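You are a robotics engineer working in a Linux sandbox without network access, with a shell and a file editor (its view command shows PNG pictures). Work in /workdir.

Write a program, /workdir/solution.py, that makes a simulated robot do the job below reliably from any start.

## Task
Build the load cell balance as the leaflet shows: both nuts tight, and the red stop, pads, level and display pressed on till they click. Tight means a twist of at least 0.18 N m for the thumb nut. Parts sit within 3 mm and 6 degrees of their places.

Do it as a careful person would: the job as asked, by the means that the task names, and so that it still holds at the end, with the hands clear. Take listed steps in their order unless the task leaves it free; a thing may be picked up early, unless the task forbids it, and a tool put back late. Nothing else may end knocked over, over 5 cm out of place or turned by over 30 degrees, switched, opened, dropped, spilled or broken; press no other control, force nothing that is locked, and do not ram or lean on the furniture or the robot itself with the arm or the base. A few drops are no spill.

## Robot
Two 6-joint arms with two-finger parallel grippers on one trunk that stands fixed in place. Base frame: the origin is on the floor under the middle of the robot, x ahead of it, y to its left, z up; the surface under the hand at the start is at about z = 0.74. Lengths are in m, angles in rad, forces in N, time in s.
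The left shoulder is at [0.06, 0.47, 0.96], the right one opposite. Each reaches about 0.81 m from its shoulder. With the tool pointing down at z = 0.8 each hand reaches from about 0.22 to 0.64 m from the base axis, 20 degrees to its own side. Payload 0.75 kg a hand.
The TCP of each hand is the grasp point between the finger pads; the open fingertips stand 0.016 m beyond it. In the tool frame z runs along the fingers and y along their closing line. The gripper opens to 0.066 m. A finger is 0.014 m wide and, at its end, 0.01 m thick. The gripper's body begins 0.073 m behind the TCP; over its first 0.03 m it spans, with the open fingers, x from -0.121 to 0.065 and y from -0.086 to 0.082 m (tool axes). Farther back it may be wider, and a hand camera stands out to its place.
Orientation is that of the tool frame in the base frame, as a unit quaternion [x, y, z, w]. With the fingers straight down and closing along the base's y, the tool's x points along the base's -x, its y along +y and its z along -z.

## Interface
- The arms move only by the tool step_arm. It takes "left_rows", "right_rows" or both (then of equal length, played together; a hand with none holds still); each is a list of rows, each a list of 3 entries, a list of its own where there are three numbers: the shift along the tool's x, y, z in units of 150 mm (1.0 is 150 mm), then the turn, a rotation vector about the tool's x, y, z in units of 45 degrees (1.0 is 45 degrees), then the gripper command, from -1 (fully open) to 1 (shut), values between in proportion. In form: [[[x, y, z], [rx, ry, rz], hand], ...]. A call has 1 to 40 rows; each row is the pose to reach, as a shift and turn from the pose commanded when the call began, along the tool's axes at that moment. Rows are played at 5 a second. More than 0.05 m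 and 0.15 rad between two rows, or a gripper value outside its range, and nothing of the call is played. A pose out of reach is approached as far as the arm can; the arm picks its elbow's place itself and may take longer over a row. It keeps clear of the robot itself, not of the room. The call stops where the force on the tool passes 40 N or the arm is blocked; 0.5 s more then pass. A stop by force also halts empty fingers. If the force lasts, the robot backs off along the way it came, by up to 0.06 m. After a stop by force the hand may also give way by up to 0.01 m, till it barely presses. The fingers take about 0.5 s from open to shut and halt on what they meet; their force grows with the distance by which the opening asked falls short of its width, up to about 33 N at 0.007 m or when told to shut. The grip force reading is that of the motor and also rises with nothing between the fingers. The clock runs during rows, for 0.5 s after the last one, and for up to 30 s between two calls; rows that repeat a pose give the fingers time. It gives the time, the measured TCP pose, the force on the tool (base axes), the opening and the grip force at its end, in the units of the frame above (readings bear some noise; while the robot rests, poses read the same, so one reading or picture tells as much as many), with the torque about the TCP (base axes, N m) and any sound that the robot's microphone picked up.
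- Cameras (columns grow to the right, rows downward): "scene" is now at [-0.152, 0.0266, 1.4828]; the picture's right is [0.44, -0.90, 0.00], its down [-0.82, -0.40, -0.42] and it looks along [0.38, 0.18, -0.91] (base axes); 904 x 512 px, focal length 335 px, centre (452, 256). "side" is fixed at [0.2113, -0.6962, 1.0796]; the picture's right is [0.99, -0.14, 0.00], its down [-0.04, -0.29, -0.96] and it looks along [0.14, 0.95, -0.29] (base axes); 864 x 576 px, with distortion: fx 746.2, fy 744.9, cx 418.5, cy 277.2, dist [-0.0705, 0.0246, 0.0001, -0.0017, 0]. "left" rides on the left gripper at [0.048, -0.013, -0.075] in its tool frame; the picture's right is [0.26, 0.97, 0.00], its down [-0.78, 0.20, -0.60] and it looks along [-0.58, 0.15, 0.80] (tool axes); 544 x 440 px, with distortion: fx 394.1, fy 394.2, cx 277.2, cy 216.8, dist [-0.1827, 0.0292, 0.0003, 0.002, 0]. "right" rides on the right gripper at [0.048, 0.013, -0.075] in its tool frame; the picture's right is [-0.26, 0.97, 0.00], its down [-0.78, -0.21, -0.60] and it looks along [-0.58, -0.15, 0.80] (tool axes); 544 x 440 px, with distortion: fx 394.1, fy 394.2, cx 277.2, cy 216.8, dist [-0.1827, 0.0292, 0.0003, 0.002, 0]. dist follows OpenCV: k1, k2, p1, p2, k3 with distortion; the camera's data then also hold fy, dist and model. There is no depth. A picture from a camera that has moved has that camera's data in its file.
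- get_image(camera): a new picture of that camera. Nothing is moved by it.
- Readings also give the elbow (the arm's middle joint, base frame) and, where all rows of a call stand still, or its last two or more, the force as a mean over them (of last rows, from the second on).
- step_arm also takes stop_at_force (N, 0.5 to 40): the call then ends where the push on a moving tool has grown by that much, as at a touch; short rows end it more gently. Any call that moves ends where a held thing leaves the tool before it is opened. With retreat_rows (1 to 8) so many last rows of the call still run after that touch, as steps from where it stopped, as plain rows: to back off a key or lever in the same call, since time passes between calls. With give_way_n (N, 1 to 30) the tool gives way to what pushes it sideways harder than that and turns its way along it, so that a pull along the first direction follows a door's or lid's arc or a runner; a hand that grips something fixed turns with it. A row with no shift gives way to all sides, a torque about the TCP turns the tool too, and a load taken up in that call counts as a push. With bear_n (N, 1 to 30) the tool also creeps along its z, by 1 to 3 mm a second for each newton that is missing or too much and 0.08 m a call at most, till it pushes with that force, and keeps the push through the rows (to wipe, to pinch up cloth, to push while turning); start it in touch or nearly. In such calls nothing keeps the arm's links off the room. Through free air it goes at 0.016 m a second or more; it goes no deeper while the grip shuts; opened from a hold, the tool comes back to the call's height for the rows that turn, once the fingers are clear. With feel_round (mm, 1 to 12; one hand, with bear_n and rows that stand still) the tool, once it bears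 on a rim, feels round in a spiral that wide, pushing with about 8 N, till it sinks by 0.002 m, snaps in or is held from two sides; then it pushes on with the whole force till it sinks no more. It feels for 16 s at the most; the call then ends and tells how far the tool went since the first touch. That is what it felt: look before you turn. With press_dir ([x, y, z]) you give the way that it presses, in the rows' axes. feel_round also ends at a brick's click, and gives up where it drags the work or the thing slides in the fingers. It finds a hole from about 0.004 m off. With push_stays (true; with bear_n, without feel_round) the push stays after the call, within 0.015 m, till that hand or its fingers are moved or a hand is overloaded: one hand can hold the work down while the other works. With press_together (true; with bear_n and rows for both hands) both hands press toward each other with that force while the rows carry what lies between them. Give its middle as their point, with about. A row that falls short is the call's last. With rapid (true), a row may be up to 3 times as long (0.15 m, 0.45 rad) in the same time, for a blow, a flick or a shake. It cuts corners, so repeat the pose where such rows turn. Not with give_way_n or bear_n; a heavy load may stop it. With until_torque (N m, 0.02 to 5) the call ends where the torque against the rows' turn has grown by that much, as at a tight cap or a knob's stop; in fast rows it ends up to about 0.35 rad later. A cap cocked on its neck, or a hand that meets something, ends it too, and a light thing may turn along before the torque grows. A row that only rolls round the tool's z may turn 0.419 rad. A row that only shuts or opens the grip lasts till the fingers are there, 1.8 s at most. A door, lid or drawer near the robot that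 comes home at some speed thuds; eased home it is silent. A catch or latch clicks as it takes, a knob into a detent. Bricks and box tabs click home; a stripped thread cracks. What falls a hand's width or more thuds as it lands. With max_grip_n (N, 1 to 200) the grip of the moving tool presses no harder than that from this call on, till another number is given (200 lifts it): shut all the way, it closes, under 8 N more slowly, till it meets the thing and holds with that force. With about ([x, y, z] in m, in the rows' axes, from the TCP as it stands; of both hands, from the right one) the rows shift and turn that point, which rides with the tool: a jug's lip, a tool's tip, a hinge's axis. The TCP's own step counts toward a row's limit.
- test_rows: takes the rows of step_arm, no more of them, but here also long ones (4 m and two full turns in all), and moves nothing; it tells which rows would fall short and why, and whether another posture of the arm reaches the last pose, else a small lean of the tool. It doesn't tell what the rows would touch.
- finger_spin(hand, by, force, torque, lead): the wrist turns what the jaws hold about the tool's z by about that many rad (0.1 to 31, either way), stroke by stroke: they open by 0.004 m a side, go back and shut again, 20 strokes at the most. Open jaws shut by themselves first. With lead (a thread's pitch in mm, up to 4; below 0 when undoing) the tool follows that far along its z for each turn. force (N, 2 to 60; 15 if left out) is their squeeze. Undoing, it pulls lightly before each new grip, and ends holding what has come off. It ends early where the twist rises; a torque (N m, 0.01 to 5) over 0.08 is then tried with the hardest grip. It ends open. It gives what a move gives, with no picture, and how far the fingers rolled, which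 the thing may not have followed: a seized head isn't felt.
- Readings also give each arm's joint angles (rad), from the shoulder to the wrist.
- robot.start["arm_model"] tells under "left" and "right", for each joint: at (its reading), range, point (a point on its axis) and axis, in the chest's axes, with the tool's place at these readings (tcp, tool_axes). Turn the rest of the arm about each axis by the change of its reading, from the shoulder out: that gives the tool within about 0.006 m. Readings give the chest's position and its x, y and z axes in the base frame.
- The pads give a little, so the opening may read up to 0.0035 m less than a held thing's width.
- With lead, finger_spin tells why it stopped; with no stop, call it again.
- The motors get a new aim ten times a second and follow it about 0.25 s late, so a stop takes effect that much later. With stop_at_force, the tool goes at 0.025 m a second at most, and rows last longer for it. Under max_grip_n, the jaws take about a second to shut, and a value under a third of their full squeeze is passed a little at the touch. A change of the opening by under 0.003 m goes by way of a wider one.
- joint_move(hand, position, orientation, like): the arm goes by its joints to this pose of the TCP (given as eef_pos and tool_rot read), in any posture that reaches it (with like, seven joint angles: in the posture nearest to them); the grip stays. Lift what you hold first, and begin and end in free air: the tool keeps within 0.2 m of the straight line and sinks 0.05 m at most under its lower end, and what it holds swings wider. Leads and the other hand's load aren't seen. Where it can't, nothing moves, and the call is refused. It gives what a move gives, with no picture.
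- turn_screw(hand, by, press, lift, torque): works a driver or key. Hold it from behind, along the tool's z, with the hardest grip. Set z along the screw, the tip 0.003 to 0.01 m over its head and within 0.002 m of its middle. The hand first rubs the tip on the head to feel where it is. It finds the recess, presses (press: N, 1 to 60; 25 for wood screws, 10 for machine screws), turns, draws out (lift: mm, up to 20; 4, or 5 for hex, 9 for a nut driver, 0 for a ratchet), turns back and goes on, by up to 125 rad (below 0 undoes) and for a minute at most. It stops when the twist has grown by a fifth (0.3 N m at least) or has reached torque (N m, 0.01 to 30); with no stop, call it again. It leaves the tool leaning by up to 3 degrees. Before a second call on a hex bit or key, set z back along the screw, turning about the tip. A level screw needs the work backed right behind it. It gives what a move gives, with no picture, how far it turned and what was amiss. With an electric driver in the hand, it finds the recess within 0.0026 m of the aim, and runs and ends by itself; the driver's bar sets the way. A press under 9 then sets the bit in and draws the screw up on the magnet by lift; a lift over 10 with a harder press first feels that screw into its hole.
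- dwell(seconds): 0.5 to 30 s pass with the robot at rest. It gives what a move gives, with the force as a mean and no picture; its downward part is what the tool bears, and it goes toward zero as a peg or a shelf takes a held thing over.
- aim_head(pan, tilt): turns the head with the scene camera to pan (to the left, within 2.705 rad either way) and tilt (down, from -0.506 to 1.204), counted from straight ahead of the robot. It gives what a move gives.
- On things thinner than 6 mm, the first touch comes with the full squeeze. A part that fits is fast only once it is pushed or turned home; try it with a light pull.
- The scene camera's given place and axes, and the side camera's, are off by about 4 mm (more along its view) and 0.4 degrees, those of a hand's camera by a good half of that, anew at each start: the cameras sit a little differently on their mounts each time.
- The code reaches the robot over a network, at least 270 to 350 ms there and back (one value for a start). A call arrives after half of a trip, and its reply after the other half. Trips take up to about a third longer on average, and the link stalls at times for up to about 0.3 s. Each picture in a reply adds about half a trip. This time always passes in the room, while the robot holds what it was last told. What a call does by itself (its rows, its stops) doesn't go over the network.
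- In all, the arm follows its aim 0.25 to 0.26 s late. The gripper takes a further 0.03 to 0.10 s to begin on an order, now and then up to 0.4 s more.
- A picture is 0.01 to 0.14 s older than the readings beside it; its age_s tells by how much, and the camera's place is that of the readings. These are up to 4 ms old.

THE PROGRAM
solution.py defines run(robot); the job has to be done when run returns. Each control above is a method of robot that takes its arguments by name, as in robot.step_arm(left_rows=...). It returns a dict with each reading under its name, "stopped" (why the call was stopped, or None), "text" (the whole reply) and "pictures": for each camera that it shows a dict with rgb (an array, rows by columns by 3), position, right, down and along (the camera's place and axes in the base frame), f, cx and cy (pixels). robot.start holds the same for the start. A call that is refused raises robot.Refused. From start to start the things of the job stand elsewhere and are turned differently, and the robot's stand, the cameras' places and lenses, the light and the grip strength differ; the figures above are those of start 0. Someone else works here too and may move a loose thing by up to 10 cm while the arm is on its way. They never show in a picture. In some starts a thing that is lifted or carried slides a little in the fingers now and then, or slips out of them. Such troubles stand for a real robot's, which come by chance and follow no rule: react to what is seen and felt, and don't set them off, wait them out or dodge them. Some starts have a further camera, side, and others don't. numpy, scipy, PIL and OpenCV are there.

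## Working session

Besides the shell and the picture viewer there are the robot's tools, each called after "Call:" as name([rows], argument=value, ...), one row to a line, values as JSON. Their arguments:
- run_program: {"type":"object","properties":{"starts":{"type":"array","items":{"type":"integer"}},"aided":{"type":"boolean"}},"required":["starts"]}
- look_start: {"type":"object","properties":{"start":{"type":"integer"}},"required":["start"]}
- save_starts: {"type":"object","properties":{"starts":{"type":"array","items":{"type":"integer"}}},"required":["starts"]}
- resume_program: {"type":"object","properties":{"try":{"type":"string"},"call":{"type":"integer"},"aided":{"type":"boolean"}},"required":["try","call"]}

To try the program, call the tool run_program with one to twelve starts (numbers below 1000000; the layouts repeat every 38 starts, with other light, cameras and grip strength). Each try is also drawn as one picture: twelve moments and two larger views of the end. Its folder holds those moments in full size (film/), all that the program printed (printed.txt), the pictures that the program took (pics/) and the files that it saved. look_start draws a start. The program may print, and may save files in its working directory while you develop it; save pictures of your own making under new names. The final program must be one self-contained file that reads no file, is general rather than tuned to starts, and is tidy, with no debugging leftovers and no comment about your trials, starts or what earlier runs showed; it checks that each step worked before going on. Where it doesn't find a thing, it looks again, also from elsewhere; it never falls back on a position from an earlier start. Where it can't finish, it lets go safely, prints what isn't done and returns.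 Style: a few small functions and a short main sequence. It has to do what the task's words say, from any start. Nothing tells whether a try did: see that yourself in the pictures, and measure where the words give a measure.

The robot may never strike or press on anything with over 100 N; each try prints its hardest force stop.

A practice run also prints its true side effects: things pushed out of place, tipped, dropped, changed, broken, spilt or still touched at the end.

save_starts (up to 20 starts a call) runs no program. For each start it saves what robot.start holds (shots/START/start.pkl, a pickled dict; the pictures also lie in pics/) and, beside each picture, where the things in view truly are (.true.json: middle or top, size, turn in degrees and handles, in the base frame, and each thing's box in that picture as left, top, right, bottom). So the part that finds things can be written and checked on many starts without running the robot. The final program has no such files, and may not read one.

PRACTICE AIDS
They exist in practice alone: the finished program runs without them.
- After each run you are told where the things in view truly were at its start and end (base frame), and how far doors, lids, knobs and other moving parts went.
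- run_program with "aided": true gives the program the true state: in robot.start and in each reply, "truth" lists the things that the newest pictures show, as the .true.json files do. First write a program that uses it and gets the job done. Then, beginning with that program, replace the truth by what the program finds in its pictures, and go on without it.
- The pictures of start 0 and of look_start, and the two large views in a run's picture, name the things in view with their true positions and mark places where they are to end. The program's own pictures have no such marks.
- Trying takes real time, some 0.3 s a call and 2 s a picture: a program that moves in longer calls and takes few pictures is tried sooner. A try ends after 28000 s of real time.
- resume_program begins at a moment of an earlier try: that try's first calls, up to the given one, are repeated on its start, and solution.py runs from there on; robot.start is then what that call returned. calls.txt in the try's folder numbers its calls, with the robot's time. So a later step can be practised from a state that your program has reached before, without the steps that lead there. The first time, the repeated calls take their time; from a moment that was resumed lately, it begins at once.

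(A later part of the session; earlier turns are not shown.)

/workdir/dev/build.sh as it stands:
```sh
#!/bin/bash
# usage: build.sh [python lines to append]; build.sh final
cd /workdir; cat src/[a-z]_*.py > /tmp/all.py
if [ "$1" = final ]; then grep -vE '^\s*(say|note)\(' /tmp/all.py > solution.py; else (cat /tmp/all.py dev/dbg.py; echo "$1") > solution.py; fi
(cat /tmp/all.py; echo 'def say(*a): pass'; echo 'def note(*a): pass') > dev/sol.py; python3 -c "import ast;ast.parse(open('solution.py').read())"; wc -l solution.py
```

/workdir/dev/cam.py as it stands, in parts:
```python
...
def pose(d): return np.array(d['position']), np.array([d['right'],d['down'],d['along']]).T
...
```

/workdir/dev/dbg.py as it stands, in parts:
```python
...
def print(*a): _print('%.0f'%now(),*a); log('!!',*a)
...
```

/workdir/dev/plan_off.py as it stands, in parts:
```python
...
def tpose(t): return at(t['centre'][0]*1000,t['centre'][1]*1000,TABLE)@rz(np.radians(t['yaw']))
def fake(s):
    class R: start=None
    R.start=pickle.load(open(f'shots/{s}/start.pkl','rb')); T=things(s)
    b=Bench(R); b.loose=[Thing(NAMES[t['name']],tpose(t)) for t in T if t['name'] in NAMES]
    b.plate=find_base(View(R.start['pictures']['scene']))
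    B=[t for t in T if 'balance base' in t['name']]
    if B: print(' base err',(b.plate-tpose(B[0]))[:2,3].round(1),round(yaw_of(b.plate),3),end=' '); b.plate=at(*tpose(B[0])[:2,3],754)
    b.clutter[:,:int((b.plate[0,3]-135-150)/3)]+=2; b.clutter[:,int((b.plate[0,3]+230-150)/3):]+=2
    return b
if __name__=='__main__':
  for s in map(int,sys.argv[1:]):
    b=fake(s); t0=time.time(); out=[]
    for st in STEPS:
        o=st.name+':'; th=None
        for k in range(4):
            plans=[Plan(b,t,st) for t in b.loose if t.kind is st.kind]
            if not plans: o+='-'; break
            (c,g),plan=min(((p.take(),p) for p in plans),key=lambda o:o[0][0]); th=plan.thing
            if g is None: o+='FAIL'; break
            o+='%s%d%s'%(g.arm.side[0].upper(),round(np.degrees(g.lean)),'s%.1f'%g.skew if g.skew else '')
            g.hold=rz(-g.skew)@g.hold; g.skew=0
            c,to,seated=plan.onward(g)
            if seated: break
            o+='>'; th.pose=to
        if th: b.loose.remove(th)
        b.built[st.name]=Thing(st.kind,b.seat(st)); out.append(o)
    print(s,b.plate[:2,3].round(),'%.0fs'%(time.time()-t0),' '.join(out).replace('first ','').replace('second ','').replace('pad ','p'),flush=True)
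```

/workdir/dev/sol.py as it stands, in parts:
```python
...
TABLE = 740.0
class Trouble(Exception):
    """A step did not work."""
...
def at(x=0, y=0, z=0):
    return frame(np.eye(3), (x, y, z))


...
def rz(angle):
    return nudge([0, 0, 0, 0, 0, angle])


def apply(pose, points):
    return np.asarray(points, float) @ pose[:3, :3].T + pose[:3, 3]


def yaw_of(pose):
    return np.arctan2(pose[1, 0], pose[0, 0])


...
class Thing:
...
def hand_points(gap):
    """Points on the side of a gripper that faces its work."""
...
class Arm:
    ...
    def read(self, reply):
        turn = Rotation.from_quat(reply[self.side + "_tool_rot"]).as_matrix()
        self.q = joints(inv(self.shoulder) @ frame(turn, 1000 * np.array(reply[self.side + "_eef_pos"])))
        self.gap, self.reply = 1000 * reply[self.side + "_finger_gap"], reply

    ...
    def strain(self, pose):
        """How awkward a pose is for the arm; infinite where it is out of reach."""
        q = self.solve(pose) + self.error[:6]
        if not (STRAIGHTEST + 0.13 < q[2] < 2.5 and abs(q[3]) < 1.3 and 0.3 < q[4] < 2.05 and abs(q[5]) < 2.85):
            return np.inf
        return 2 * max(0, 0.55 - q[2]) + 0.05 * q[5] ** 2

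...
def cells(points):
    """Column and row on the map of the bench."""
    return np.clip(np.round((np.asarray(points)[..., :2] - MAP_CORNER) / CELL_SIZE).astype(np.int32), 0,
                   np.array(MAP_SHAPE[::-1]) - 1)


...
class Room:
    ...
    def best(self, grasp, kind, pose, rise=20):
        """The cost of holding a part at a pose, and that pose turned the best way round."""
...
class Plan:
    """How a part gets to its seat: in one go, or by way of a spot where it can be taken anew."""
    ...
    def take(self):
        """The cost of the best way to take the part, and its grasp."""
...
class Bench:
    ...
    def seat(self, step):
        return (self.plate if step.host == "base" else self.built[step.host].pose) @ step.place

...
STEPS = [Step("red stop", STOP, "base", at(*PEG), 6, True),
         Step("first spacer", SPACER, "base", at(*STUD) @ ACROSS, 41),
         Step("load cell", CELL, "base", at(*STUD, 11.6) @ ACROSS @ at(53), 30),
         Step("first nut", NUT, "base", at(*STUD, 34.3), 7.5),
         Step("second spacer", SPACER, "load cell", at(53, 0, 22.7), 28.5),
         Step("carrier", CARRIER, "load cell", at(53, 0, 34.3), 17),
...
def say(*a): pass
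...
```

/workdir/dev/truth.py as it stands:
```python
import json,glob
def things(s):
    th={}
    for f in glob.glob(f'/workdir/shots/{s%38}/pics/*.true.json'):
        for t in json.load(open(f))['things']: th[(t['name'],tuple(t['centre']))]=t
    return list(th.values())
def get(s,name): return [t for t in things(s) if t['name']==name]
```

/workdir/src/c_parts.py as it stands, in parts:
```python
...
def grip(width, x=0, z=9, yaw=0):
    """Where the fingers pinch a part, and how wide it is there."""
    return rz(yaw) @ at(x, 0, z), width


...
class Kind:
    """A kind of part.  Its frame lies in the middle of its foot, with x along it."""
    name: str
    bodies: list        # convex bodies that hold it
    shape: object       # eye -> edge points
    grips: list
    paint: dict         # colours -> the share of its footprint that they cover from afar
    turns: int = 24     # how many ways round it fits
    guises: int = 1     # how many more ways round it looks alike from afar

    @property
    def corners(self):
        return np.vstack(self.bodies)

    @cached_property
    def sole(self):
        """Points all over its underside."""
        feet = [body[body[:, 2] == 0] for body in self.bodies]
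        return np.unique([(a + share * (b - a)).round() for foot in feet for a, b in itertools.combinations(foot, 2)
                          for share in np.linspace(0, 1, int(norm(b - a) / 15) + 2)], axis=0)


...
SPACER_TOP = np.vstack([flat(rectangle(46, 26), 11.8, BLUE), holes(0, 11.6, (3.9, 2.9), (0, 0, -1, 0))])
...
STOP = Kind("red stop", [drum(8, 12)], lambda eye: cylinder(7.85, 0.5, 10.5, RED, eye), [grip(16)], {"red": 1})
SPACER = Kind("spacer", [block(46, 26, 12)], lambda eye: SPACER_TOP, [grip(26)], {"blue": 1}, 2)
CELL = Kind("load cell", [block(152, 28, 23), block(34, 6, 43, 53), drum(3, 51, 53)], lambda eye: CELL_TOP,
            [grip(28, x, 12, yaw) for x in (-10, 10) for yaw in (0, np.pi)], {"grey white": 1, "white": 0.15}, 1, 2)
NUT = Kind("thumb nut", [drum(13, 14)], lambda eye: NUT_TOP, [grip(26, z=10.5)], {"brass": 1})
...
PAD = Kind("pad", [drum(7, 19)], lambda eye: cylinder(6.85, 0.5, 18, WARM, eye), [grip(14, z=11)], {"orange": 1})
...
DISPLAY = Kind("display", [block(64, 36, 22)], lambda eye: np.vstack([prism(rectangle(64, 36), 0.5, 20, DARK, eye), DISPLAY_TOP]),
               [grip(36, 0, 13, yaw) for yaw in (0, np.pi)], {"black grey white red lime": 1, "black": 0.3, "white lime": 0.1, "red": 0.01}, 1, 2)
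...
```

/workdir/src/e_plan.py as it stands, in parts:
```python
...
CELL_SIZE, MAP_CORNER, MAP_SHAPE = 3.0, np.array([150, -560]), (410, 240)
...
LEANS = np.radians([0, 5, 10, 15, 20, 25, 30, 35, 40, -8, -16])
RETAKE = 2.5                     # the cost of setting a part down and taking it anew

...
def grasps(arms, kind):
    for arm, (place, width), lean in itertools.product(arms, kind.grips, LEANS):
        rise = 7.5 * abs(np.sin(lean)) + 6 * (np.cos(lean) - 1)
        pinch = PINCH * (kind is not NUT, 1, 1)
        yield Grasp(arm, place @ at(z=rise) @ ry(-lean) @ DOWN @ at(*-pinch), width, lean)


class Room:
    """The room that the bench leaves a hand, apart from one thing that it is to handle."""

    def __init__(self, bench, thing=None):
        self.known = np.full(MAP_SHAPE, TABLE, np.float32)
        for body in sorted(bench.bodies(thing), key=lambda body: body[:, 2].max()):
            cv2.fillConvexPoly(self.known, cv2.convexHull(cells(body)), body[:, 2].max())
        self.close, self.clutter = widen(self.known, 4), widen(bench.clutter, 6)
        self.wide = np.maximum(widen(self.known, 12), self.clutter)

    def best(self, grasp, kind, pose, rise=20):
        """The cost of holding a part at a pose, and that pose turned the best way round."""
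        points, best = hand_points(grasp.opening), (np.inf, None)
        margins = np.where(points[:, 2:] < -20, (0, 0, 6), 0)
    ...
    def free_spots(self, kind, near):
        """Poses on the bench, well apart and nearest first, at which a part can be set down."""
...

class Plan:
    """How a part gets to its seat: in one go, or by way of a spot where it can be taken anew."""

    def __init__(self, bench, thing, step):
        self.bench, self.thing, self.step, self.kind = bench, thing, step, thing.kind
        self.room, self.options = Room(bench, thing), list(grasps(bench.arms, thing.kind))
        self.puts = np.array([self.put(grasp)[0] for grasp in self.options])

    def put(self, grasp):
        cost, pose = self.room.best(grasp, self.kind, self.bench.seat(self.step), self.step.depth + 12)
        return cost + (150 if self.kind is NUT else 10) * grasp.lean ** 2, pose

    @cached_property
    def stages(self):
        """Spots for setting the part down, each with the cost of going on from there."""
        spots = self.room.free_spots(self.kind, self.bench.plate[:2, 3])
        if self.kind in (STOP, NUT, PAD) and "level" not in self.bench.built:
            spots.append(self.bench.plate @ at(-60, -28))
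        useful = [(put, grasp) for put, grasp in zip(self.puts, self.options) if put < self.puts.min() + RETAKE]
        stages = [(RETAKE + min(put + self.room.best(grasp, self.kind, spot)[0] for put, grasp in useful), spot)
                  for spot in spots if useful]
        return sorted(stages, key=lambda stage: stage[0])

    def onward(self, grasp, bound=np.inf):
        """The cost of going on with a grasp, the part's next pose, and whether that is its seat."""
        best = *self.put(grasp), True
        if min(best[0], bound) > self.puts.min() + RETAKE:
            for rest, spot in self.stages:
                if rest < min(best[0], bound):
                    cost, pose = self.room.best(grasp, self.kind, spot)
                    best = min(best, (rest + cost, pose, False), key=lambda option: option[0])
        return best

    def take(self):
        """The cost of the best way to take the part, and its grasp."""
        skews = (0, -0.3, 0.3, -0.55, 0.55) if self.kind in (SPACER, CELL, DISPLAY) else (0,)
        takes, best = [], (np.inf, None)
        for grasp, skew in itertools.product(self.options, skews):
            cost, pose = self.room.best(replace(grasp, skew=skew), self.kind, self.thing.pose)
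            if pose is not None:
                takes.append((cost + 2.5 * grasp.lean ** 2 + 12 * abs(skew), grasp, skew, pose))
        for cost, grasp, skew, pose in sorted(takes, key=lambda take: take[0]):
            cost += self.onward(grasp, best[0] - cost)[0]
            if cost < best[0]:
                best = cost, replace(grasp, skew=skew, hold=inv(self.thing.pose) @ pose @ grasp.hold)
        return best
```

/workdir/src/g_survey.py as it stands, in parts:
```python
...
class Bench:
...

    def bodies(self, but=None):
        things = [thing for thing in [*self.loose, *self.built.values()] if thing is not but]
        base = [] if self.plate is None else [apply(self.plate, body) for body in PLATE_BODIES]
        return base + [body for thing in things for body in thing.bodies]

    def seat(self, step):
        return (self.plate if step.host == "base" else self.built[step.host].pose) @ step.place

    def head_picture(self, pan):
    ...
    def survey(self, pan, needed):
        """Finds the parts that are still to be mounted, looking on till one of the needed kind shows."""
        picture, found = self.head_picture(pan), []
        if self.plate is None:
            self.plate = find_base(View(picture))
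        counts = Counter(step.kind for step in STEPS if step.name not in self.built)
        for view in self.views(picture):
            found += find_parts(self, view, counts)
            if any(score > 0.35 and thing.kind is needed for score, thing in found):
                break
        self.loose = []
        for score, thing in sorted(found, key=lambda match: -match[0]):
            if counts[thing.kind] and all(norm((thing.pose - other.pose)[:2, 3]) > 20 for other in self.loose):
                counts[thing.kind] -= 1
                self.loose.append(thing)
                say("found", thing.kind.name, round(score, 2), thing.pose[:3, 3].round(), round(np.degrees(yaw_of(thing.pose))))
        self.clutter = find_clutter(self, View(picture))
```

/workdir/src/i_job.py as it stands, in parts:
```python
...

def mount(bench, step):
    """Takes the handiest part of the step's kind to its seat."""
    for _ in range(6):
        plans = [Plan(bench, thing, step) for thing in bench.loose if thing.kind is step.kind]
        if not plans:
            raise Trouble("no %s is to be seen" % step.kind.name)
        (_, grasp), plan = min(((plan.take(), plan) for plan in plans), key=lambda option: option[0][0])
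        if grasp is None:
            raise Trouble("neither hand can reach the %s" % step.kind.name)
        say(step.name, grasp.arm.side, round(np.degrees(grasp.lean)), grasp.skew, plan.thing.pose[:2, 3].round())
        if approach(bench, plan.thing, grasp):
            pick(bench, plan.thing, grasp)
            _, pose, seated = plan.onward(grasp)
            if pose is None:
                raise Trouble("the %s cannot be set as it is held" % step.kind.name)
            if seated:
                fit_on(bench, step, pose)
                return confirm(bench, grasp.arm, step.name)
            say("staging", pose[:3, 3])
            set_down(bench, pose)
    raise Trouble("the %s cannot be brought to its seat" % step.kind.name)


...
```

View /workdir/runs/017_start22/film.png

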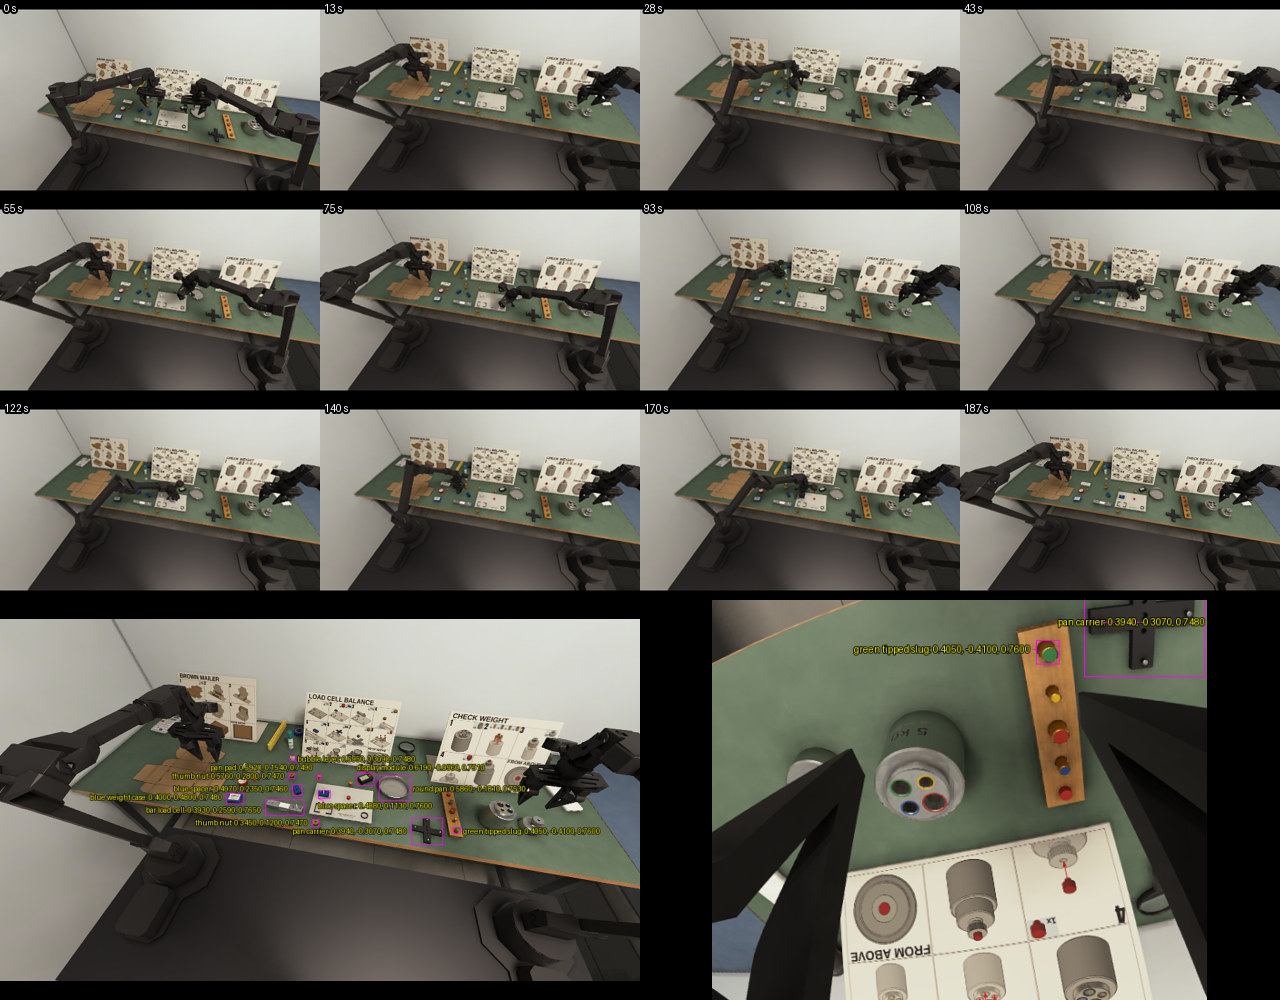

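```bash
cd /workdir; cat dev/py; cat > dev/plan_dbg.py <<'EOF'
from plan_off import *
s=int(sys.argv[1]); name=sys.argv[2]
b=fake(s)
for st in STEPS:
    plans=[Plan(b,t,st) for t in b.loose if t.kind is st.kind]
    if st.name==name:
        for p in plans:
            print('thing',p.thing.pose[:2,3],np.degrees(yaw_of(p.thing.pose)))
            print(' puts',[(g.arm.side[0],round(np.degrees(g.lean)),round(c,1)) for g,c in zip(p.options,p.puts) if c<np.inf])
            tk=[]
            for g in p.options:
                for sk in (0,-.3,.3,-.55,.55):
                    c,po=p.room.best(replace(g,skew=sk),p.kind,p.thing.pose)
                    if po is not None: tk.append((g.arm.side[0],round(np.degrees(g.lean)),sk,round(c,1)))
            print(' takes',tk)
            print(' stages',[(round(c,1),sp[:2,3].round().tolist(),round(np.degrees(yaw_of(sp)))) for c,sp in p.stages if c<np.inf][:30])
            print(' spots',sorted({tuple(sp[:2,3]) for c,sp in p.stages}))
        break
    (c,g),plan=min(((p.take(),p) for p in plans),key=lambda o:o[0][0]); b.loose.remove(plan.thing); b.built[st.name]=Thing(st.kind,b.seat(st))
print([(t.kind.name,t.pose[:2,3].round().tolist()) for t in b.loose])
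EOF
(dev/py dev/plan_dbg.py 1 display; dev/py dev/plan_dbg.py 16 display ) > /tmp/a.txt & (dev/py dev/plan_dbg.py 22 'pad 4'; dev/py dev/plan_dbg.py 18 'second spacer') > /tmp/b.txt; wait; cat /tmp/a.txt /tmp/b.txt
```

```text
#!/bin/bash
cd /workdir; PYTHONPATH=$PYTHONPATH:/workdir/dev OMP_NUM_THREADS=1 OPENBLAS_NUM_THREADS=1 exec python3 "$@"
 base err [-4.2 -4. ] 0.006 thing [560.  44.] 33.0
 puts [('l', 0, np.float64(0.0)), ('l', 5, np.float64(0.1)), ('l', 10, np.float64(0.4)), ('l', 15, np.float64(0.8)), ('l', 20, np.float64(1.3)), ('l', 25, np.float64(2.1)), ('l', 30, np.float64(3.0)), ('l', 35, np.float64(4.1)), ('l', -8, np.float64(0.2)), ('l', -16, np.float64(0.8)), ('l', 0, np.float64(0.6)), ('l', 5, np.float64(0.7)), ('l', 10, np.float64(1.1)), ('l', -8, np.float64(0.7)), ('l', -16, np.float64(1.2)), ('r', -16, np.float64(2.0))]
 takes []
 stages [(np.float64(2.5), [477.0, 211.0], -30), (np.float64(2.5), [414.0, 211.0], -30), (np.float64(2.6), [414.0, 211.0], -60), (np.float64(2.6), [477.0, 211.0], -60), (np.float64(2.6), [477.0, 211.0], 0), (np.float64(2.6), [414.0, 211.0], 0), (np.float64(2.6), [558.0, 157.0], -30), (np.float64(2.6), [414.0, 211.0], -90), (np.float64(2.6), [477.0, 211.0], -90), (np.float64(2.7), [558.0, 157.0], -60), (np.float64(2.7), [477.0, 211.0], 30), (np.float64(2.7), [558.0, 157.0], 0), (np.float64(2.7), [414.0, 211.0], 30), (np.float64(2.7), [558.0, 157.0], -90), (np.float64(2.8), [414.0, 211.0], -120), (np.float64(2.8), [558.0, 157.0], 30), (np.float64(2.8), [477.0, 211.0], -120), (np.float64(2.8), [477.0, 211.0], 60), (np.float64(2.8), [414.0, 211.0], 60), (np.float64(2.9), [414.0, 211.0], -150), (np.float64(3.0), [477.0, 211.0], -150), (np.float64(3.0), [477.0, 211.0], 90), (np.float64(3.0), [414.0, 211.0], 90), (np.float64(3.1),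 [558.0, 157.0], -120), (np.float64(3.1), [558.0, 157.0], 60), (np.float64(3.1), [477.0, 211.0], 150), (np.float64(3.1), [414.0, 211.0], 150), (np.float64(3.1), [414.0, 211.0], 120), (np.float64(3.1), [477.0, 211.0], 120), (np.float64(3.1), [477.0, 211.0], 180)]
 spots [(np.float64(414.0), np.float64(-152.0)), (np.float64(414.0), np.float64(211.0)), (np.float64(477.0), np.float64(211.0)), (np.float64(558.0), np.float64(-95.0)), (np.float64(558.0), np.float64(-32.0)), (np.float64(558.0), np.float64(31.0)), (np.float64(558.0), np.float64(94.0)), (np.float64(558.0), np.float64(157.0))]
[('pan', [552.0, -241.0]), ('display', [560.0, 44.0])]
 base err [2.2 1.2] 0.005 thing [551.  -2.] 54.0
 puts [('l', 0, np.float64(0.0)), ('l', 5, np.float64(0.1)), ('l', 10, np.float64(0.4)), ('l', 15, np.float64(0.8)), ('l', 20, np.float64(1.3)), ('l', 25, np.float64(2.0)), ('l', 30, np.float64(2.9)), ('l', 35, np.float64(4.0)), ('l', 40, np.float64(5.2)), ('l', -8, np.float64(0.2)), ('l', -16, np.float64(0.8)), ('l', 0, np.float64(0.6)), ('l', 5, np.float64(0.7)), ('l', 10, np.float64(1.1)), ('l', 15, np.float64(1.9)), ('l', -8, np.float64(0.8)), ('l', -16, np.float64(1.3)), ('r', -8, np.float64(0.9)), ('r', -16, np.float64(1.4)), ('r', 5, np.float64(0.3)), ('r', 10, np.float64(0.5)), ('r', 15, np.float64(1.3))]
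 takes []
 stages [(np.float64(2.5), [477.0, 163.0], -30), (np.float64(2.5), [414.0, 163.0], -30), (np.float64(2.5), [414.0, 163.0], -60), (np.float64(2.6), [477.0, 163.0], -60), (np.float64(2.6), [477.0, 163.0], 0), (np.float64(2.6), [414.0, 163.0], 0), (np.float64(2.6), [414.0, 163.0], -90), (np.float64(2.6), [477.0, 163.0], -90), (np.float64(2.7), [477.0, 163.0], 30), (np.float64(2.7), [414.0, 163.0], 30), (np.float64(2.7), [414.0, 163.0], -120), (np.float64(2.8), [477.0, 163.0], -120), (np.float64(2.8), [558.0, -146.0], -150), (np.float64(2.8), [414.0, -203.0], -150), (np.float64(2.8), [477.0, 163.0], 60), (np.float64(2.8), [414.0, -203.0], -120), (np.float64(2.8), [558.0, -146.0], -120), (np.float64(2.8), [414.0, 163.0], 60), (np.float64(2.8), [558.0, -146.0], 180), (np.float64(2.9), [558.0, 106.0], -30), (np.float64(2.9), [414.0, -203.0], 180), (np.float64(2.9), [414.0, 163.0], -150), (np.float64(2.9), [414.0, -203.0], -90), (np.float64(2.9), [477.0, 163.0], -150), (np.float64(3.0), [414.0, -203.0], 150), (np.float64(3.0), [558.0, 106.0], -60), (np.float64(3.0), [558.0, -146.0], -90), (np.float64(3.0), [477.0, 163.0], 90), (np.float64(3.1), [414.0, -203.0], -60), (np.float64(3.1), [414.0, 163.0], 90)]
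 spots [(np.float64(414.0), np.float64(-203.0)), (np.float64(414.0), np.float64(163.0)), (np.float64(477.0), np.float64(163.0)), (np.float64(558.0), np.float64(-146.0)), (np.float64(558.0), np.float64(-83.0)), (np.float64(558.0), np.float64(-20.0)), (np.float64(558.0), np.float64(43.0)), (np.float64(558.0), np.float64(106.0))]
[('pan', [564.0, -287.0]), ('display', [551.0, -2.0])]
 base err [-5.6 10.3] 0.01 thing [575.   8.] 19.0
 puts [('l', 5, np.float64(0.5)), ('l', 10, np.float64(0.4)), ('l', 15, np.float64(0.8)), ('l', 20, np.float64(1.3)), ('l', 25, np.float64(2.0)), ('l', 30, np.float64(2.8)), ('l', 35, np.float64(3.8)), ('l', 40, np.float64(5.1)), ('l', -8, np.float64(0.9)), ('l', -16, np.float64(1.2)), ('r', 10, np.float64(0.5)), ('r', 15, np.float64(0.8)), ('r', 20, np.float64(1.3)), ('r', 25, np.float64(2.0)), ('r', 30, np.float64(2.8)), ('r', 35, np.float64(3.8)), ('r', 40, np.float64(5.0)), ('r', -8, np.float64(1.3)), ('r', -16, np.float64(1.2))]
 takes []
 stages [(np.float64(3.1), [402.0, 181.0], 0), (np.float64(3.1), [402.0, -122.0], 0), (np.float64(3.1), [465.0, 181.0], 0), (np.float64(3.1), [528.0, 181.0], 0), (np.float64(3.1), [465.0, -122.0], 0), (np.float64(3.4), [405.0, 2.0], 0), (np.float64(5.1), [576.0, 94.0], 0)]
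 spots [(np.float64(402.0), np.float64(-122.0)), (np.float64(402.0), np.float64(181.0)), (np.float64(405.0), np.float64(2.0)), (np.float64(465.0), np.float64(-122.0)), (np.float64(465.0), np.float64(181.0)), (np.float64(528.0), np.float64(181.0)), (np.float64(576.0), np.float64(-71.0)), (np.float64(576.0), np.float64(31.0)), (np.float64(576.0), np.float64(94.0))]
[('pan', [586.0, -181.0]), ('level', [695.0, 309.0]), ('display', [619.0, -56.0]), ('pad', [575.0, 8.0])]
thing [386. 295.] -16.0
 puts [('l', 0, np.float64(0.1)), ('l', 5, np.float64(0.2)), ('l', 10, np.float64(0.4)), ('l', 15, np.float64(0.8)), ('l', 20, np.float64(1.4)), ('l', 25, np.float64(2.1)), ('l', 30, np.float64(2.9)), ('l', 35, np.float64(4.0)), ('l', 40, np.float64(5.2)), ('l', -8, np.float64(0.2)), ('l', -16, np.float64(0.8)), ('r', 40, np.float64(5.1))]
 takes []
 stages [(np.float64(2.6), [345.0, 310.0], 150), (np.float64(2.6), [540.0, 202.0], 150), (np.float64(2.6), [408.0, 310.0], 150), (np.float64(2.6), [465.0, 331.0], 150), (np.float64(2.6), [465.0, 331.0], 0), (np.float64(2.6), [408.0, 310.0], 0), (np.float64(2.6), [540.0, 202.0], 0), (np.float64(2.6), [345.0, 310.0], 0), (np.float64(2.6), [345.0, 310.0], 120), (np.float64(2.6), [540.0, 202.0], 120), (np.float64(2.6), [408.0, 310.0], 120), (np.float64(2.6), [465.0, 331.0], 120), (np.float64(2.6), [465.0, 331.0], 30), (np.float64(2.6), [540.0, 139.0], 150), (np.float64(2.7), [408.0, 310.0], 30), (np.float64(2.7), [540.0, 139.0], 0), (np.float64(2.7), [540.0, 202.0], 30), (np.float64(2.7), [345.0, 310.0], 30), (np.float64(2.7), [345.0, 310.0], 90), (np.float64(2.7), [540.0, 202.0], 90), (np.float64(2.7), [408.0, 310.0], 90), (np.float64(2.7), [465.0, 331.0], 90), (np.float64(2.7), [540.0, 139.0], 30), (np.float64(2.8), [465.0, 331.0], 60), (np.float64(2.8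), [408.0, 310.0], 60), (np.float64(2.8), [540.0, 139.0], 60), (np.float64(2.8), [540.0, 202.0], 60), (np.float64(2.8), [345.0, 310.0], 60), (np.float64(3.0), [540.0, 139.0], 120), (np.float64(3.2), [540.0, 139.0], 90)]
 spots [(np.float64(345.0), np.float64(310.0)), (np.float64(408.0), np.float64(310.0)), (np.float64(444.0), np.float64(-35.0)), (np.float64(465.0), np.float64(331.0)), (np.float64(537.0), np.float64(-5.0)), (np.float64(540.0), np.float64(139.0)), (np.float64(540.0), np.float64(202.0)), (np.float64(567.0), np.float64(85.0))]
[('spacer', [386.0, 295.0]), ('carrier', [350.0, -81.0]), ('pan', [524.0, -145.0]), ('thumb nut', [299.0, 213.0]), ('level', [580.0, 250.0]), ('display', [617.0, 159.0]), ('pad', [583.0, 343.0]), ('pad', [594.0, 38.0]), ('pad', [524.0, 47.0]), ('pad', [506.0, 293.0])]
```

```bash
cd /workdir; cat >> dev/plan_dbg.py <<'EOF'
p=plans[0]; print(b.plate[:3,3])
for g in p.options[:11]:
  for turn in range(0,p.kind.turns,max(1,p.kind.turns//8)):
    tool=p.thing.pose@rz(2*np.pi*turn/p.kind.turns)@g.hold; pts=hand_points(g.opening); hand=apply(tool,pts)-np.where(pts[:,2:]<-20,(0,0,6),0)
    c,r=cells(hand).T; d=p.room.close[r,c]-hand[:,2]; k=d.argmax()
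    if g.arm.strain(tool)<9: print(g.arm.side,round(np.degrees(g.lean)),turn,round(g.arm.strain(tool),2),round(d[k],1),pts[k].round(),hand[k].round())
EOF
dev/py dev/plan_dbg.py 18 'second spacer' | tail -n +6 > /tmp/a.txt & dev/py dev/plan_dbg.py 22 'pad 4' | tail -n +6 > /tmp/b.txt; wait; cat /tmp/a.txt /tmp/b.txt
```

```text
[('spacer', [386.0, 295.0]), ('carrier', [350.0, -81.0]), ('pan', [524.0, -145.0]), ('thumb nut', [299.0, 213.0]), ('level', [580.0, 250.0]), ('display', [617.0, 159.0]), ('pad', [583.0, 343.0]), ('pad', [594.0, 38.0]), ('pad', [524.0, 47.0]), ('pad', [506.0, 293.0])]
[407.914 138.069 754.   ]
left 0 0 0.0 11.0 [ -8. -30.  16.] [386. 264. 743.]
left 5 0 0.0 10.2 [  0. -30.  16.] [380. 266. 744.]
left 10 0 0.01 9.4 [  0. -30.  16.] [380. 265. 745.]
left -8 0 0.0 11.2 [ -8. -30.  16.] [385. 264. 743.]
left -8 1 0.4 10.2 [ 0. 30. 16.] [377. 266. 744.]
left -16 0 0.0 11.4 [ -8. -30.  16.] [384. 264. 743.]
[('pan', [586.0, -181.0]), ('level', [695.0, 309.0]), ('display', [619.0, -56.0]), ('pad', [575.0, 8.0])]
[465.  30. 754.]
left 30 21 0.29 62.5 [ 20. -14. -21.] [541.   9. 765.]
left 35 18 0.26 57.8 [  0. -30.  -8.] [543.   7. 770.]
left 35 21 0.01 64.9 [ 20. -14. -21.] [540.  10. 763.]
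left 40 18 0.05 58.4 [  0. -30.  -8.] [543.   8. 769.]
left 40 21 0.02 67.6 [ 20. -14. -21.] [539.  10. 760.]
```

```bash
cd /workdir; python3 - <<'EOF'
import re
def sub(f,a,b,c=1):
    s=open(f).read(); assert s.count(a)>=1,(f,a); open(f,'w').write(s.replace(a,b) if c==0 else s.replace(a,b,c))
sub('src/c_parts.py','''lambda eye: SPACER_TOP, [grip(26)], {"blue": 1}, 2)''','''lambda eye: SPACER_TOP, [grip(26), grip(46, yaw=np.pi / 2)], {"blue": 1}, 2)''')
sub('src/e_plan.py','''    """The room that the bench leaves a hand, apart from one thing that it is to handle."""

    def __init__(self, bench, thing=None):
        self.known = np.full(MAP_SHAPE, TABLE, np.float32)
        for body in sorted(bench.bodies(thing), key=lambda body: body[:, 2].max()):''','''    """The room that the bench leaves a hand that is to handle a thing, now or some steps ahead."""

    def __init__(self, bench, thing, ahead=0):
        self.known = np.full(MAP_SHAPE, TABLE, np.float32)
        for body in sorted(bench.bodies(thing, ahead), key=lambda body: body[:, 2].max()):''')
s=open('src/e_plan.py').read()
s=s[:s.index('class Plan:')]+'''class Plan:
    """How a part gets to its seat: in one go, or by way of a spot where it can be taken anew."""

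    def __init__(self, bench, thing):
        self.bench, self.thing, self.kind = bench, thing, thing.kind
        ahead, self.step = next((k, step) for k, step in enumerate(bench.to_do) if step.kind is thing.kind)
        self.due, self.room, self.options = ahead == 0, Room(bench, thing, ahead), list(grasps(bench.arms, thing.kind))

    def holds(self, ahead):
        """The ways to take the part where it lies, cheapest first: cost, grasp and the part's pose as grasped."""
        room, holds = Room(self.bench, self.thing, ahead), []
        for grasp, skew in itertools.product(self.options, SKEWS if self.kind in (SPACER, CELL, DISPLAY) else (0,)):
            cost, pose = room.best(replace(grasp, skew=skew), self.kind, self.thing.pose)
            holds.append((cost + 2.5 * grasp.lean ** 2 + 12 * abs(skew), replace(grasp, skew=skew), pose))
        return sorted(holds, key=lambda hold: hold[0])

    def hemmed_in(self):
        """Whether the next step would make the part much harder to take."""
        near = norm((self.thing.pose - self.bench.seat(self.bench.to_do[0]))[:2, 3]) < 220
        return near and self.holds(1)[0][0] > self.holds(0)[0][0] + RETAKE

    def put(self, grasp):
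        cost, pose = self.room.best(grasp, self.kind, self.bench.seat(self.step), self.step.depth + 12)
        return cost + (150 if self.kind is NUT else 10) * grasp.lean ** 2, pose

    @cached_property
    def puts(self):
        return np.array([self.put(grasp)[0] for grasp in self.options])

    @cached_property
    def stages(self):
        """Spots for setting the part down, each with the cost of going on from there."""
        spots = self.room.free_spots(self.kind, self.bench.plate[:2, 3])
        if self.due and self.kind in (STOP, NUT, PAD):
            spots.append(self.bench.plate @ at(-60, -28))
        useful = [(put, grasp) for put, grasp in zip(self.puts, self.options) if put < self.puts.min() + RETAKE]
        stages = [(RETAKE + min(put + self.room.best(grasp, self.kind, spot)[0] for put, grasp in useful), spot)
                  for spot in spots if useful]
        return sorted(stages, key=lambda stage: stage[0])

    def onward(self, grasp, bound=np.inf):
        """The cost of going on with a grasp, the part's next pose, and whether that is its seat."""
        best = (*self.put(grasp), True) if self.due else (np.inf, None, False)
        if min(best[0], bound) > self.puts.min() + RETAKE:
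            for rest, spot in self.stages:
                if rest < min(best[0], bound):
                    cost, pose = self.room.best(grasp, self.kind, spot)
                    best = min(best, (rest + cost, pose, False), key=lambda option: option[0])
        return best

    def take(self):
        """The cost of the best way to take the part, and its grasp."""
        best = np.inf, None
        for cost, grasp, pose in self.holds(0):
            if cost < best[0]:
                cost += self.onward(replace(grasp, skew=0), best[0] - cost)[0]
            if cost < best[0]:
                best = cost, replace(grasp, hold=inv(self.thing.pose) @ pose @ grasp.hold)
        return best


def choose(bench, thorough):
    """The plan and grasp for the handiest part that is due, after any that this one would hem in."""
    options = []
    for plan in (Plan(bench, thing) for thing in bench.loose):
        urgent = thorough and plan.hemmed_in()
        if urgent or plan.due:
            cost, grasp = plan.take()
            options.append((cost + 50 * plan.due - 100 * urgent, plan, grasp))
    cost, plan, grasp = min(options, key=lambda option: option[0], default=(np.inf, None, None))
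    if grasp is None:
        raise Trouble("no %s is to be seen within reach" % bench.to_do[0].kind.name)
    return plan, grasp
'''
s=s.replace('''RETAKE = 2.5 ''','''SKEWS = 0, -0.3, 0.3, -0.55, 0.55
RETAKE = 2.5 ''')
open('src/e_plan.py','w').write(s)
sub('src/g_survey.py','''    def bodies(self, but=None):
        things = [thing for thing in [*self.loose, *self.built.values()] if thing is not but]
''','''    @property
    def to_do(self):
        return [step for step in STEPS if step.name not in self.built]

    def bodies(self, but=None, ahead=0):
        things = [thing for thing in [*self.loose, *self.built.values()] if thing is not but]
        things += [Thing(step.kind, self.seat(step)) for step in self.to_do[:ahead]]
''')
sub('src/g_survey.py','''        return (self.plate if step.host == "base" else self.built[step.host].pose) @ step.place
''','''        if step.host in self.built:
            return self.built[step.host].pose @ step.place
        return next((self.seat(host) for host in STEPS if host.name == step.host), self.plate) @ step.place
''')
sub('src/g_survey.py','''Counter(step.kind for step in STEPS if step.name not in self.built)''','''Counter(step.kind for step in self.to_do)''')
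s=open('src/i_job.py').read()
a=s.index('def mount('); b=s.index("        say(step.name, grasp.arm.side")
s=s[:a].rstrip()+'''


def mount(bench, step, thorough):
    """Takes a part of the step's kind to its seat."""
    for count in range(9):
        plan, grasp = choose(bench, thorough and count < 5)
'''+s[b:]
s=s.replace('say(step.name, grasp.arm.side,','say(step.name, plan.kind.name, grasp.arm.side,').replace('''cannot be set as it is held" % step.kind.name''','''cannot be set as it is held" % plan.kind.name''').replace("mount(bench, step)\n","mount(bench, step, attempt < 2)\n")
open('src/i_job.py','w').write(s)
s=open('dev/plan_off.py').read()
s=s[:s.index("if __name__")]+'''if __name__=='__main__':
  for s in map(int,sys.argv[1:]):
    b=fake(s); t0=time.time(); out=[]
    for st in STEPS:
        o=st.name+':'; th=None
        for k in range(9):
            if not any(t.kind is st.kind for t in b.loose): o+='-'; break
            try: plan,g=choose(b,k<5)
            except Trouble: o+='FAIL'; break
            th=plan.thing
            o+='%s%s%d%s%s'%('' if plan.due else '['+th.kind.name+']',g.arm.side[0].upper(),round(np.degrees(g.lean)),'s%.1f'%g.skew if g.skew else '','w' if g.width==46 else '')
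            g.hold=rz(-g.skew)@g.hold; g.skew=0
            c,to,seated=plan.onward(g)
            if seated: b.loose.remove(th); break
            o+='>'; th.pose=to
        b.built[st.name]=Thing(st.kind,b.seat(st)); out.append(o)
        if 'FAIL' in o or '-'==o[-1]: b.loose=[t for t in b.loose if any(t.kind is x.kind for x in b.to_do)]
    print(s,b.plate[:2,3].round(),'%.0fs'%(time.time()-t0),' '.join(out).replace('first ','').replace('second ','').replace('pad ','p').replace('red ','').replace('load ',''),flush=True)
'''
s=s.replace("    if B: print(' base err',(b.plate-tpose(B[0]))[:2,3].round(1),round(yaw_of(b.plate),3),end=' '); b.plate","    b.plate=at(round((b.plate[0,3]-15)/50)*50+15,round((b.plate[1,3]-30)/50)*50+30,754)\n    if B: b.plate")
open('dev/plan_off.py','w').write(s)
EOF
dev/build.sh; (dev/py dev/plan_off.py $(seq 0 18) > /tmp/a.txt 2>&1 & dev/py dev/plan_off.py $(seq 19 37) > /tmp/b.txt 2>&1; wait); cat /tmp/a.txt /tmp/b.txt
```

```text
1271 solution.py
Still running in the background as job /tmp/bash_jobs.1000/10f9da07eb55 (pid 3735).
```

```bash
cat /tmp/a.txt /tmp/b.txt; uptime; free -m
```

```text
0 [365. 130.] 48s stop:L0 spacer:L0 cell:L0 nut:L0 spacer:L0 carrier:L10 nut:L0 p1:L0 p2:L0 p3:R0>L0 p4:R20 level:L0 display:L-8 pan:R0
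1 [415.  30.] 44s stop:L5 spacer:L0 cell:L0 nut:L0 spacer:L5 carrier:[display]R40>R5 nut:L5 p1:R10 p2:L15 p3:L0 p4:L0 level:L10 display:R-16 pan:R0
2 [415.  80.] 36s stop:L0 spacer:L0 cell:L0 nut:L0 spacer:L0 carrier:R15 nut:L0 p1:L5 p2:L5 p3:R15>L10 p4:R35>L10 level:L10 display:L25>L0 pan:R0
3 [415. -20.] 26s stop:L15 spacer:L0 cell:L5 nut:L0 spacer:L20 carrier:R0 nut:R35>R0 p1:R0 p2:L25 p3:L10 p4:L10 level:L20 display:R40s-0.6>R5 pan:R0
4 [415. -20.] 25s stop:L15 spacer:L0 cell:L5 nut:L0 spacer:L20 carrier:R0 nut:L35>R0 p1:R10 p2:[display]R20>R15 p3:L10 p4:L15 level:L20 display:R5 pan:R0
5 [415.  30.] 32s stop:L5 spacer:L0 cell:L0 nut:L0 spacer:L5 carrier:R5 nut:L25>L5 p1:R0 p2:[display]R25>L15 p3:L0 p4:R40>L15 level:L25 display:R-16 pan:R0
6 [415. -20.] 33s stop:L15 spacer:L0 cell:L5 nut:L15>L0 spacer:L20 carrier:R0 nut:L35>R0 p1:R0 p2:R10 p3:L10 p4:L25 level:L20 display:R30>R5 pan:R0
7 [415.  80.] 34s stop:L0 spacer:L0 cell:L0 nut:L0 spacer:L0 carrier:[display]L35>R15 nut:L25>L0 p1:L5 p2:L5 p3:L0 p4:L0 level:L5 display:L0 pan:R0
8 [365.  80.] 26s stop:L0 spacer:L0 cell:L0 nut:L0 spacer:L0 carrier:R10 nut:L30>L0 p1:L0 p2:L15 p3:L-8 p4:L25 level:L0 display:L0 pan:R0
9 [415.  80.] 20s stop:L15 spacer:L0 cell:L0 nut:L0 spacer:L5 carrier:R15 nut:L0 p1:L5 p2:L5 p3:L0 p4:L0 level:L0 display:R40>L25 pan:R0
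10 [365. -70.] 36s stop:R25 spacer:L0 cell:L5 nut:L0 spacer:L20 carrier:R0 nut:L25>R0 p1:R5 p2:L0>R5 p3:L10 p4:L15 level:L0>R10 display:R10 pan:R0
11 [415.  80.] 25s stop:L0 spacer:L0 cell:L0 nut:L0 spacer:L10w carrier:R15 nut:L20>L0 p1:L5 p2:L5 p3:L0 p4:L5 level:L10 display:R30>L25 pan:R0
12 [415.  80.] 28s stop:L10 spacer:L0 cell:L0 nut:L0 spacer:L0 carrier:R15 nut:L0 p1:L5 p2:L5 p3:L-8 p4:R15 level:L0 display:L40>L0 pan:R0
13 [415. 130.] 20s stop:L10 spacer:L0 cell:L0 nut:L0 spacer:L0 carrier:R0>L10 nut:L0 p1:L0 p2:L0 p3:L10 p4:L15 level:L0 display:L0 pan:R0
14 [365.  30.] 30s stop:L0 spacer:L0 cell:L0 nut:L0 spacer:L0 carrier:R0 nut:L20>R0 p1:L10 p2:L5 p3:L20 p4:R35>L0 level:L5 display:R10 pan:R0
15 [415. -20.] 32s stop:L15 spacer:L0 cell:L5 nut:L0 spacer:L25 carrier:R0 nut:L15>R0 p1:R0 p2:L25 p3:L10 p4:L10 level:L20 display:R15>R-8 pan:R0
16 [415. -20.] 28s stop:L15 spacer:L0 cell:L5 nut:L0 spacer:L20 carrier:[display]R30>R0 nut:L15>R0 p1:R15 p2:L25 p3:L10 p4:R30 level:L20 display:R5 pan:R0
17 [415.  80.] 22s stop:L5 spacer:L0 cell:L0 nut:L0 spacer:L5 carrier:R15 nut:L0 p1:L5 p2:L5 p3:L0 p4:L10 level:L0 display:R-8>L15 pan:R0
19 [365. 130.] 29s stop:L0 spacer:L0 cell:L0 nut:L0 spacer:L0 carrier:L10 nut:L0 p1:L0 p2:L0 p3:L0 p4:L15 level:L0 display:L0 pan:R0
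20 [415.  80.] 37s stop:L0 spacer:L0 cell:L0 nut:L0 spacer:L15 carrier:[display]L35>R15 nut:L0 p1:L5 p2:L5 p3:L0 p4:L0 level:L0 display:L0 pan:R0
21 [465. -20.] 49s stop:L30 spacer:L5 cell:L15 nut:L0 spacer:L30 carrier:R5 nut:L20>R5 p1:R0 p2:R15 p3:L15 p4:L15 level:L25 display:R30>R-16 pan:R0
22 [465.  30.] 33s stop:L20 spacer:L0 cell:[pad]R40>L5 nut:L0 spacer:L15 carrier:R15 nut:L15 p1:R10 p2:L20 p3:L5 p4:L10 level:L20 display:FAIL pan:R0
23 [415.  80.] 15s stop:L0 spacer:L0 cell:L0 nut:L0 spacer:L10 carrier:R15 nut:L0 p1:L5 p2:L5 p3:L0 p4:L0 level:L0 display:L30>L0 pan:R0
24 [415. -20.] 24s stop:L25 spacer:L0 cell:L5 nut:L0 spacer:L20 carrier:R0 nut:L35>R0 p1:L25 p2:L25 p3:L10 p4:L15 level:L20 display:R15 pan:R0
25 [415.  80.] 28s stop:L0 spacer:L0 cell:L0 nut:L0 spacer:L5 carrier:[display]L35>R15 nut:L0 p1:L5 p2:L5 p3:L25 p4:R20 level:L5 display:L0 pan:R0
26 [465.  30.] 26s stop:L15 spacer:L5 cell:L5 nut:L15>L0 spacer:L20 carrier:R15 nut:R35>L15 p1:R10 p2:L20 p3:L10 p4:L25 level:L15 display:FAIL pan:R0
27 [415. 180.] 25s stop:L0 spacer:L0 cell:L0 nut:L0 spacer:L0 carrier:R0>L5 nut:L0 p1:L0 p2:L0 p3:L5 p4:L15 level:L0 display:L10 pan:R10
28 [415.  80.] 31s stop:L0 spacer:L0 cell:L0 nut:L0 spacer:L0 carrier:R15 nut:R35>L0 p1:L5 p2:L5 p3:L0 p4:L0 level:L5 display:L40s-0.6>L0 pan:R0
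29 [365.  80.] 20s stop:L0 spacer:L0 cell:L0 nut:L0 spacer:L0 carrier:R10 nut:L0 p1:L0 p2:L10 p3:L15 p4:L15 level:L0 display:L0 pan:R0
30 [465.  80.] 15s stop:L20 spacer:L0 cell:L0 nut:L0 spacer:L5 carrier:R40 nut:L5 p1:L15 p2:L15 p3:L0 p4:L20 level:L10 display:L0 pan:R0
31 [415. -20.] 33s stop:L15 spacer:L0 cell:L5 nut:L5 spacer:L20 carrier:[pad]R20>R0 nut:L35>R0 p1:R0 p2:R10 p3:L10 p4:R40>R0 level:L20 display:R25s-0.3>R5 pan:R0
32 [415.  30.] 35s stop:L5 spacer:L10w cell:L0 nut:L0 spacer:R30 carrier:R5 nut:L20>L5 p1:R0 p2:L15 p3:L0 p4:L40>L0 level:L10 display:R-16 pan:R0
33 [415.  80.] 24s stop:L40>L0 spacer:L0 cell:L0 nut:L0 spacer:L15w carrier:R15 nut:L0 p1:L5 p2:L5 p3:L15 p4:R15 level:L10 display:R40>L25 pan:R0
34 [365. 130.] 16s stop:L0 spacer:L0 cell:L0 nut:L0 spacer:L0 carrier:R20 nut:L0 p1:L0 p2:L0 p3:L0 p4:L0 level:L0 display:L0 pan:R0
35 [415.  30.] 24s stop:L5 spacer:L10w cell:L0 nut:L0 spacer:L5 carrier:R5 nut:L5 p1:R0 p2:L15 p3:R20 p4:L20 level:L10 display:L25 pan:R0
36 [415.  80.] 25s stop:L0 spacer:L0 cell:L0 nut:L0 spacer:L0 carrier:R25 nut:L0 p1:L5 p2:L15 p3:L15 p4:L30 level:L0 display:L15 pan:R0
37 [365. -70.] 30s stop:L20 spacer:L0 cell:L5 nut:L0 spacer:L20 carrier:R0 nut:R30>R0 p1:R5 p2:R15 p3:L10 p4:L15 level:R15 display:R0 pan:R0
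 11:42:49 up  3:02,  0 users,  load average: 1.51, 1.68, 1.22
               total        used        free      shared  buff/cache   available
Mem:            3987         382        3643          13         171        3605
Swap:              0           0           0
```

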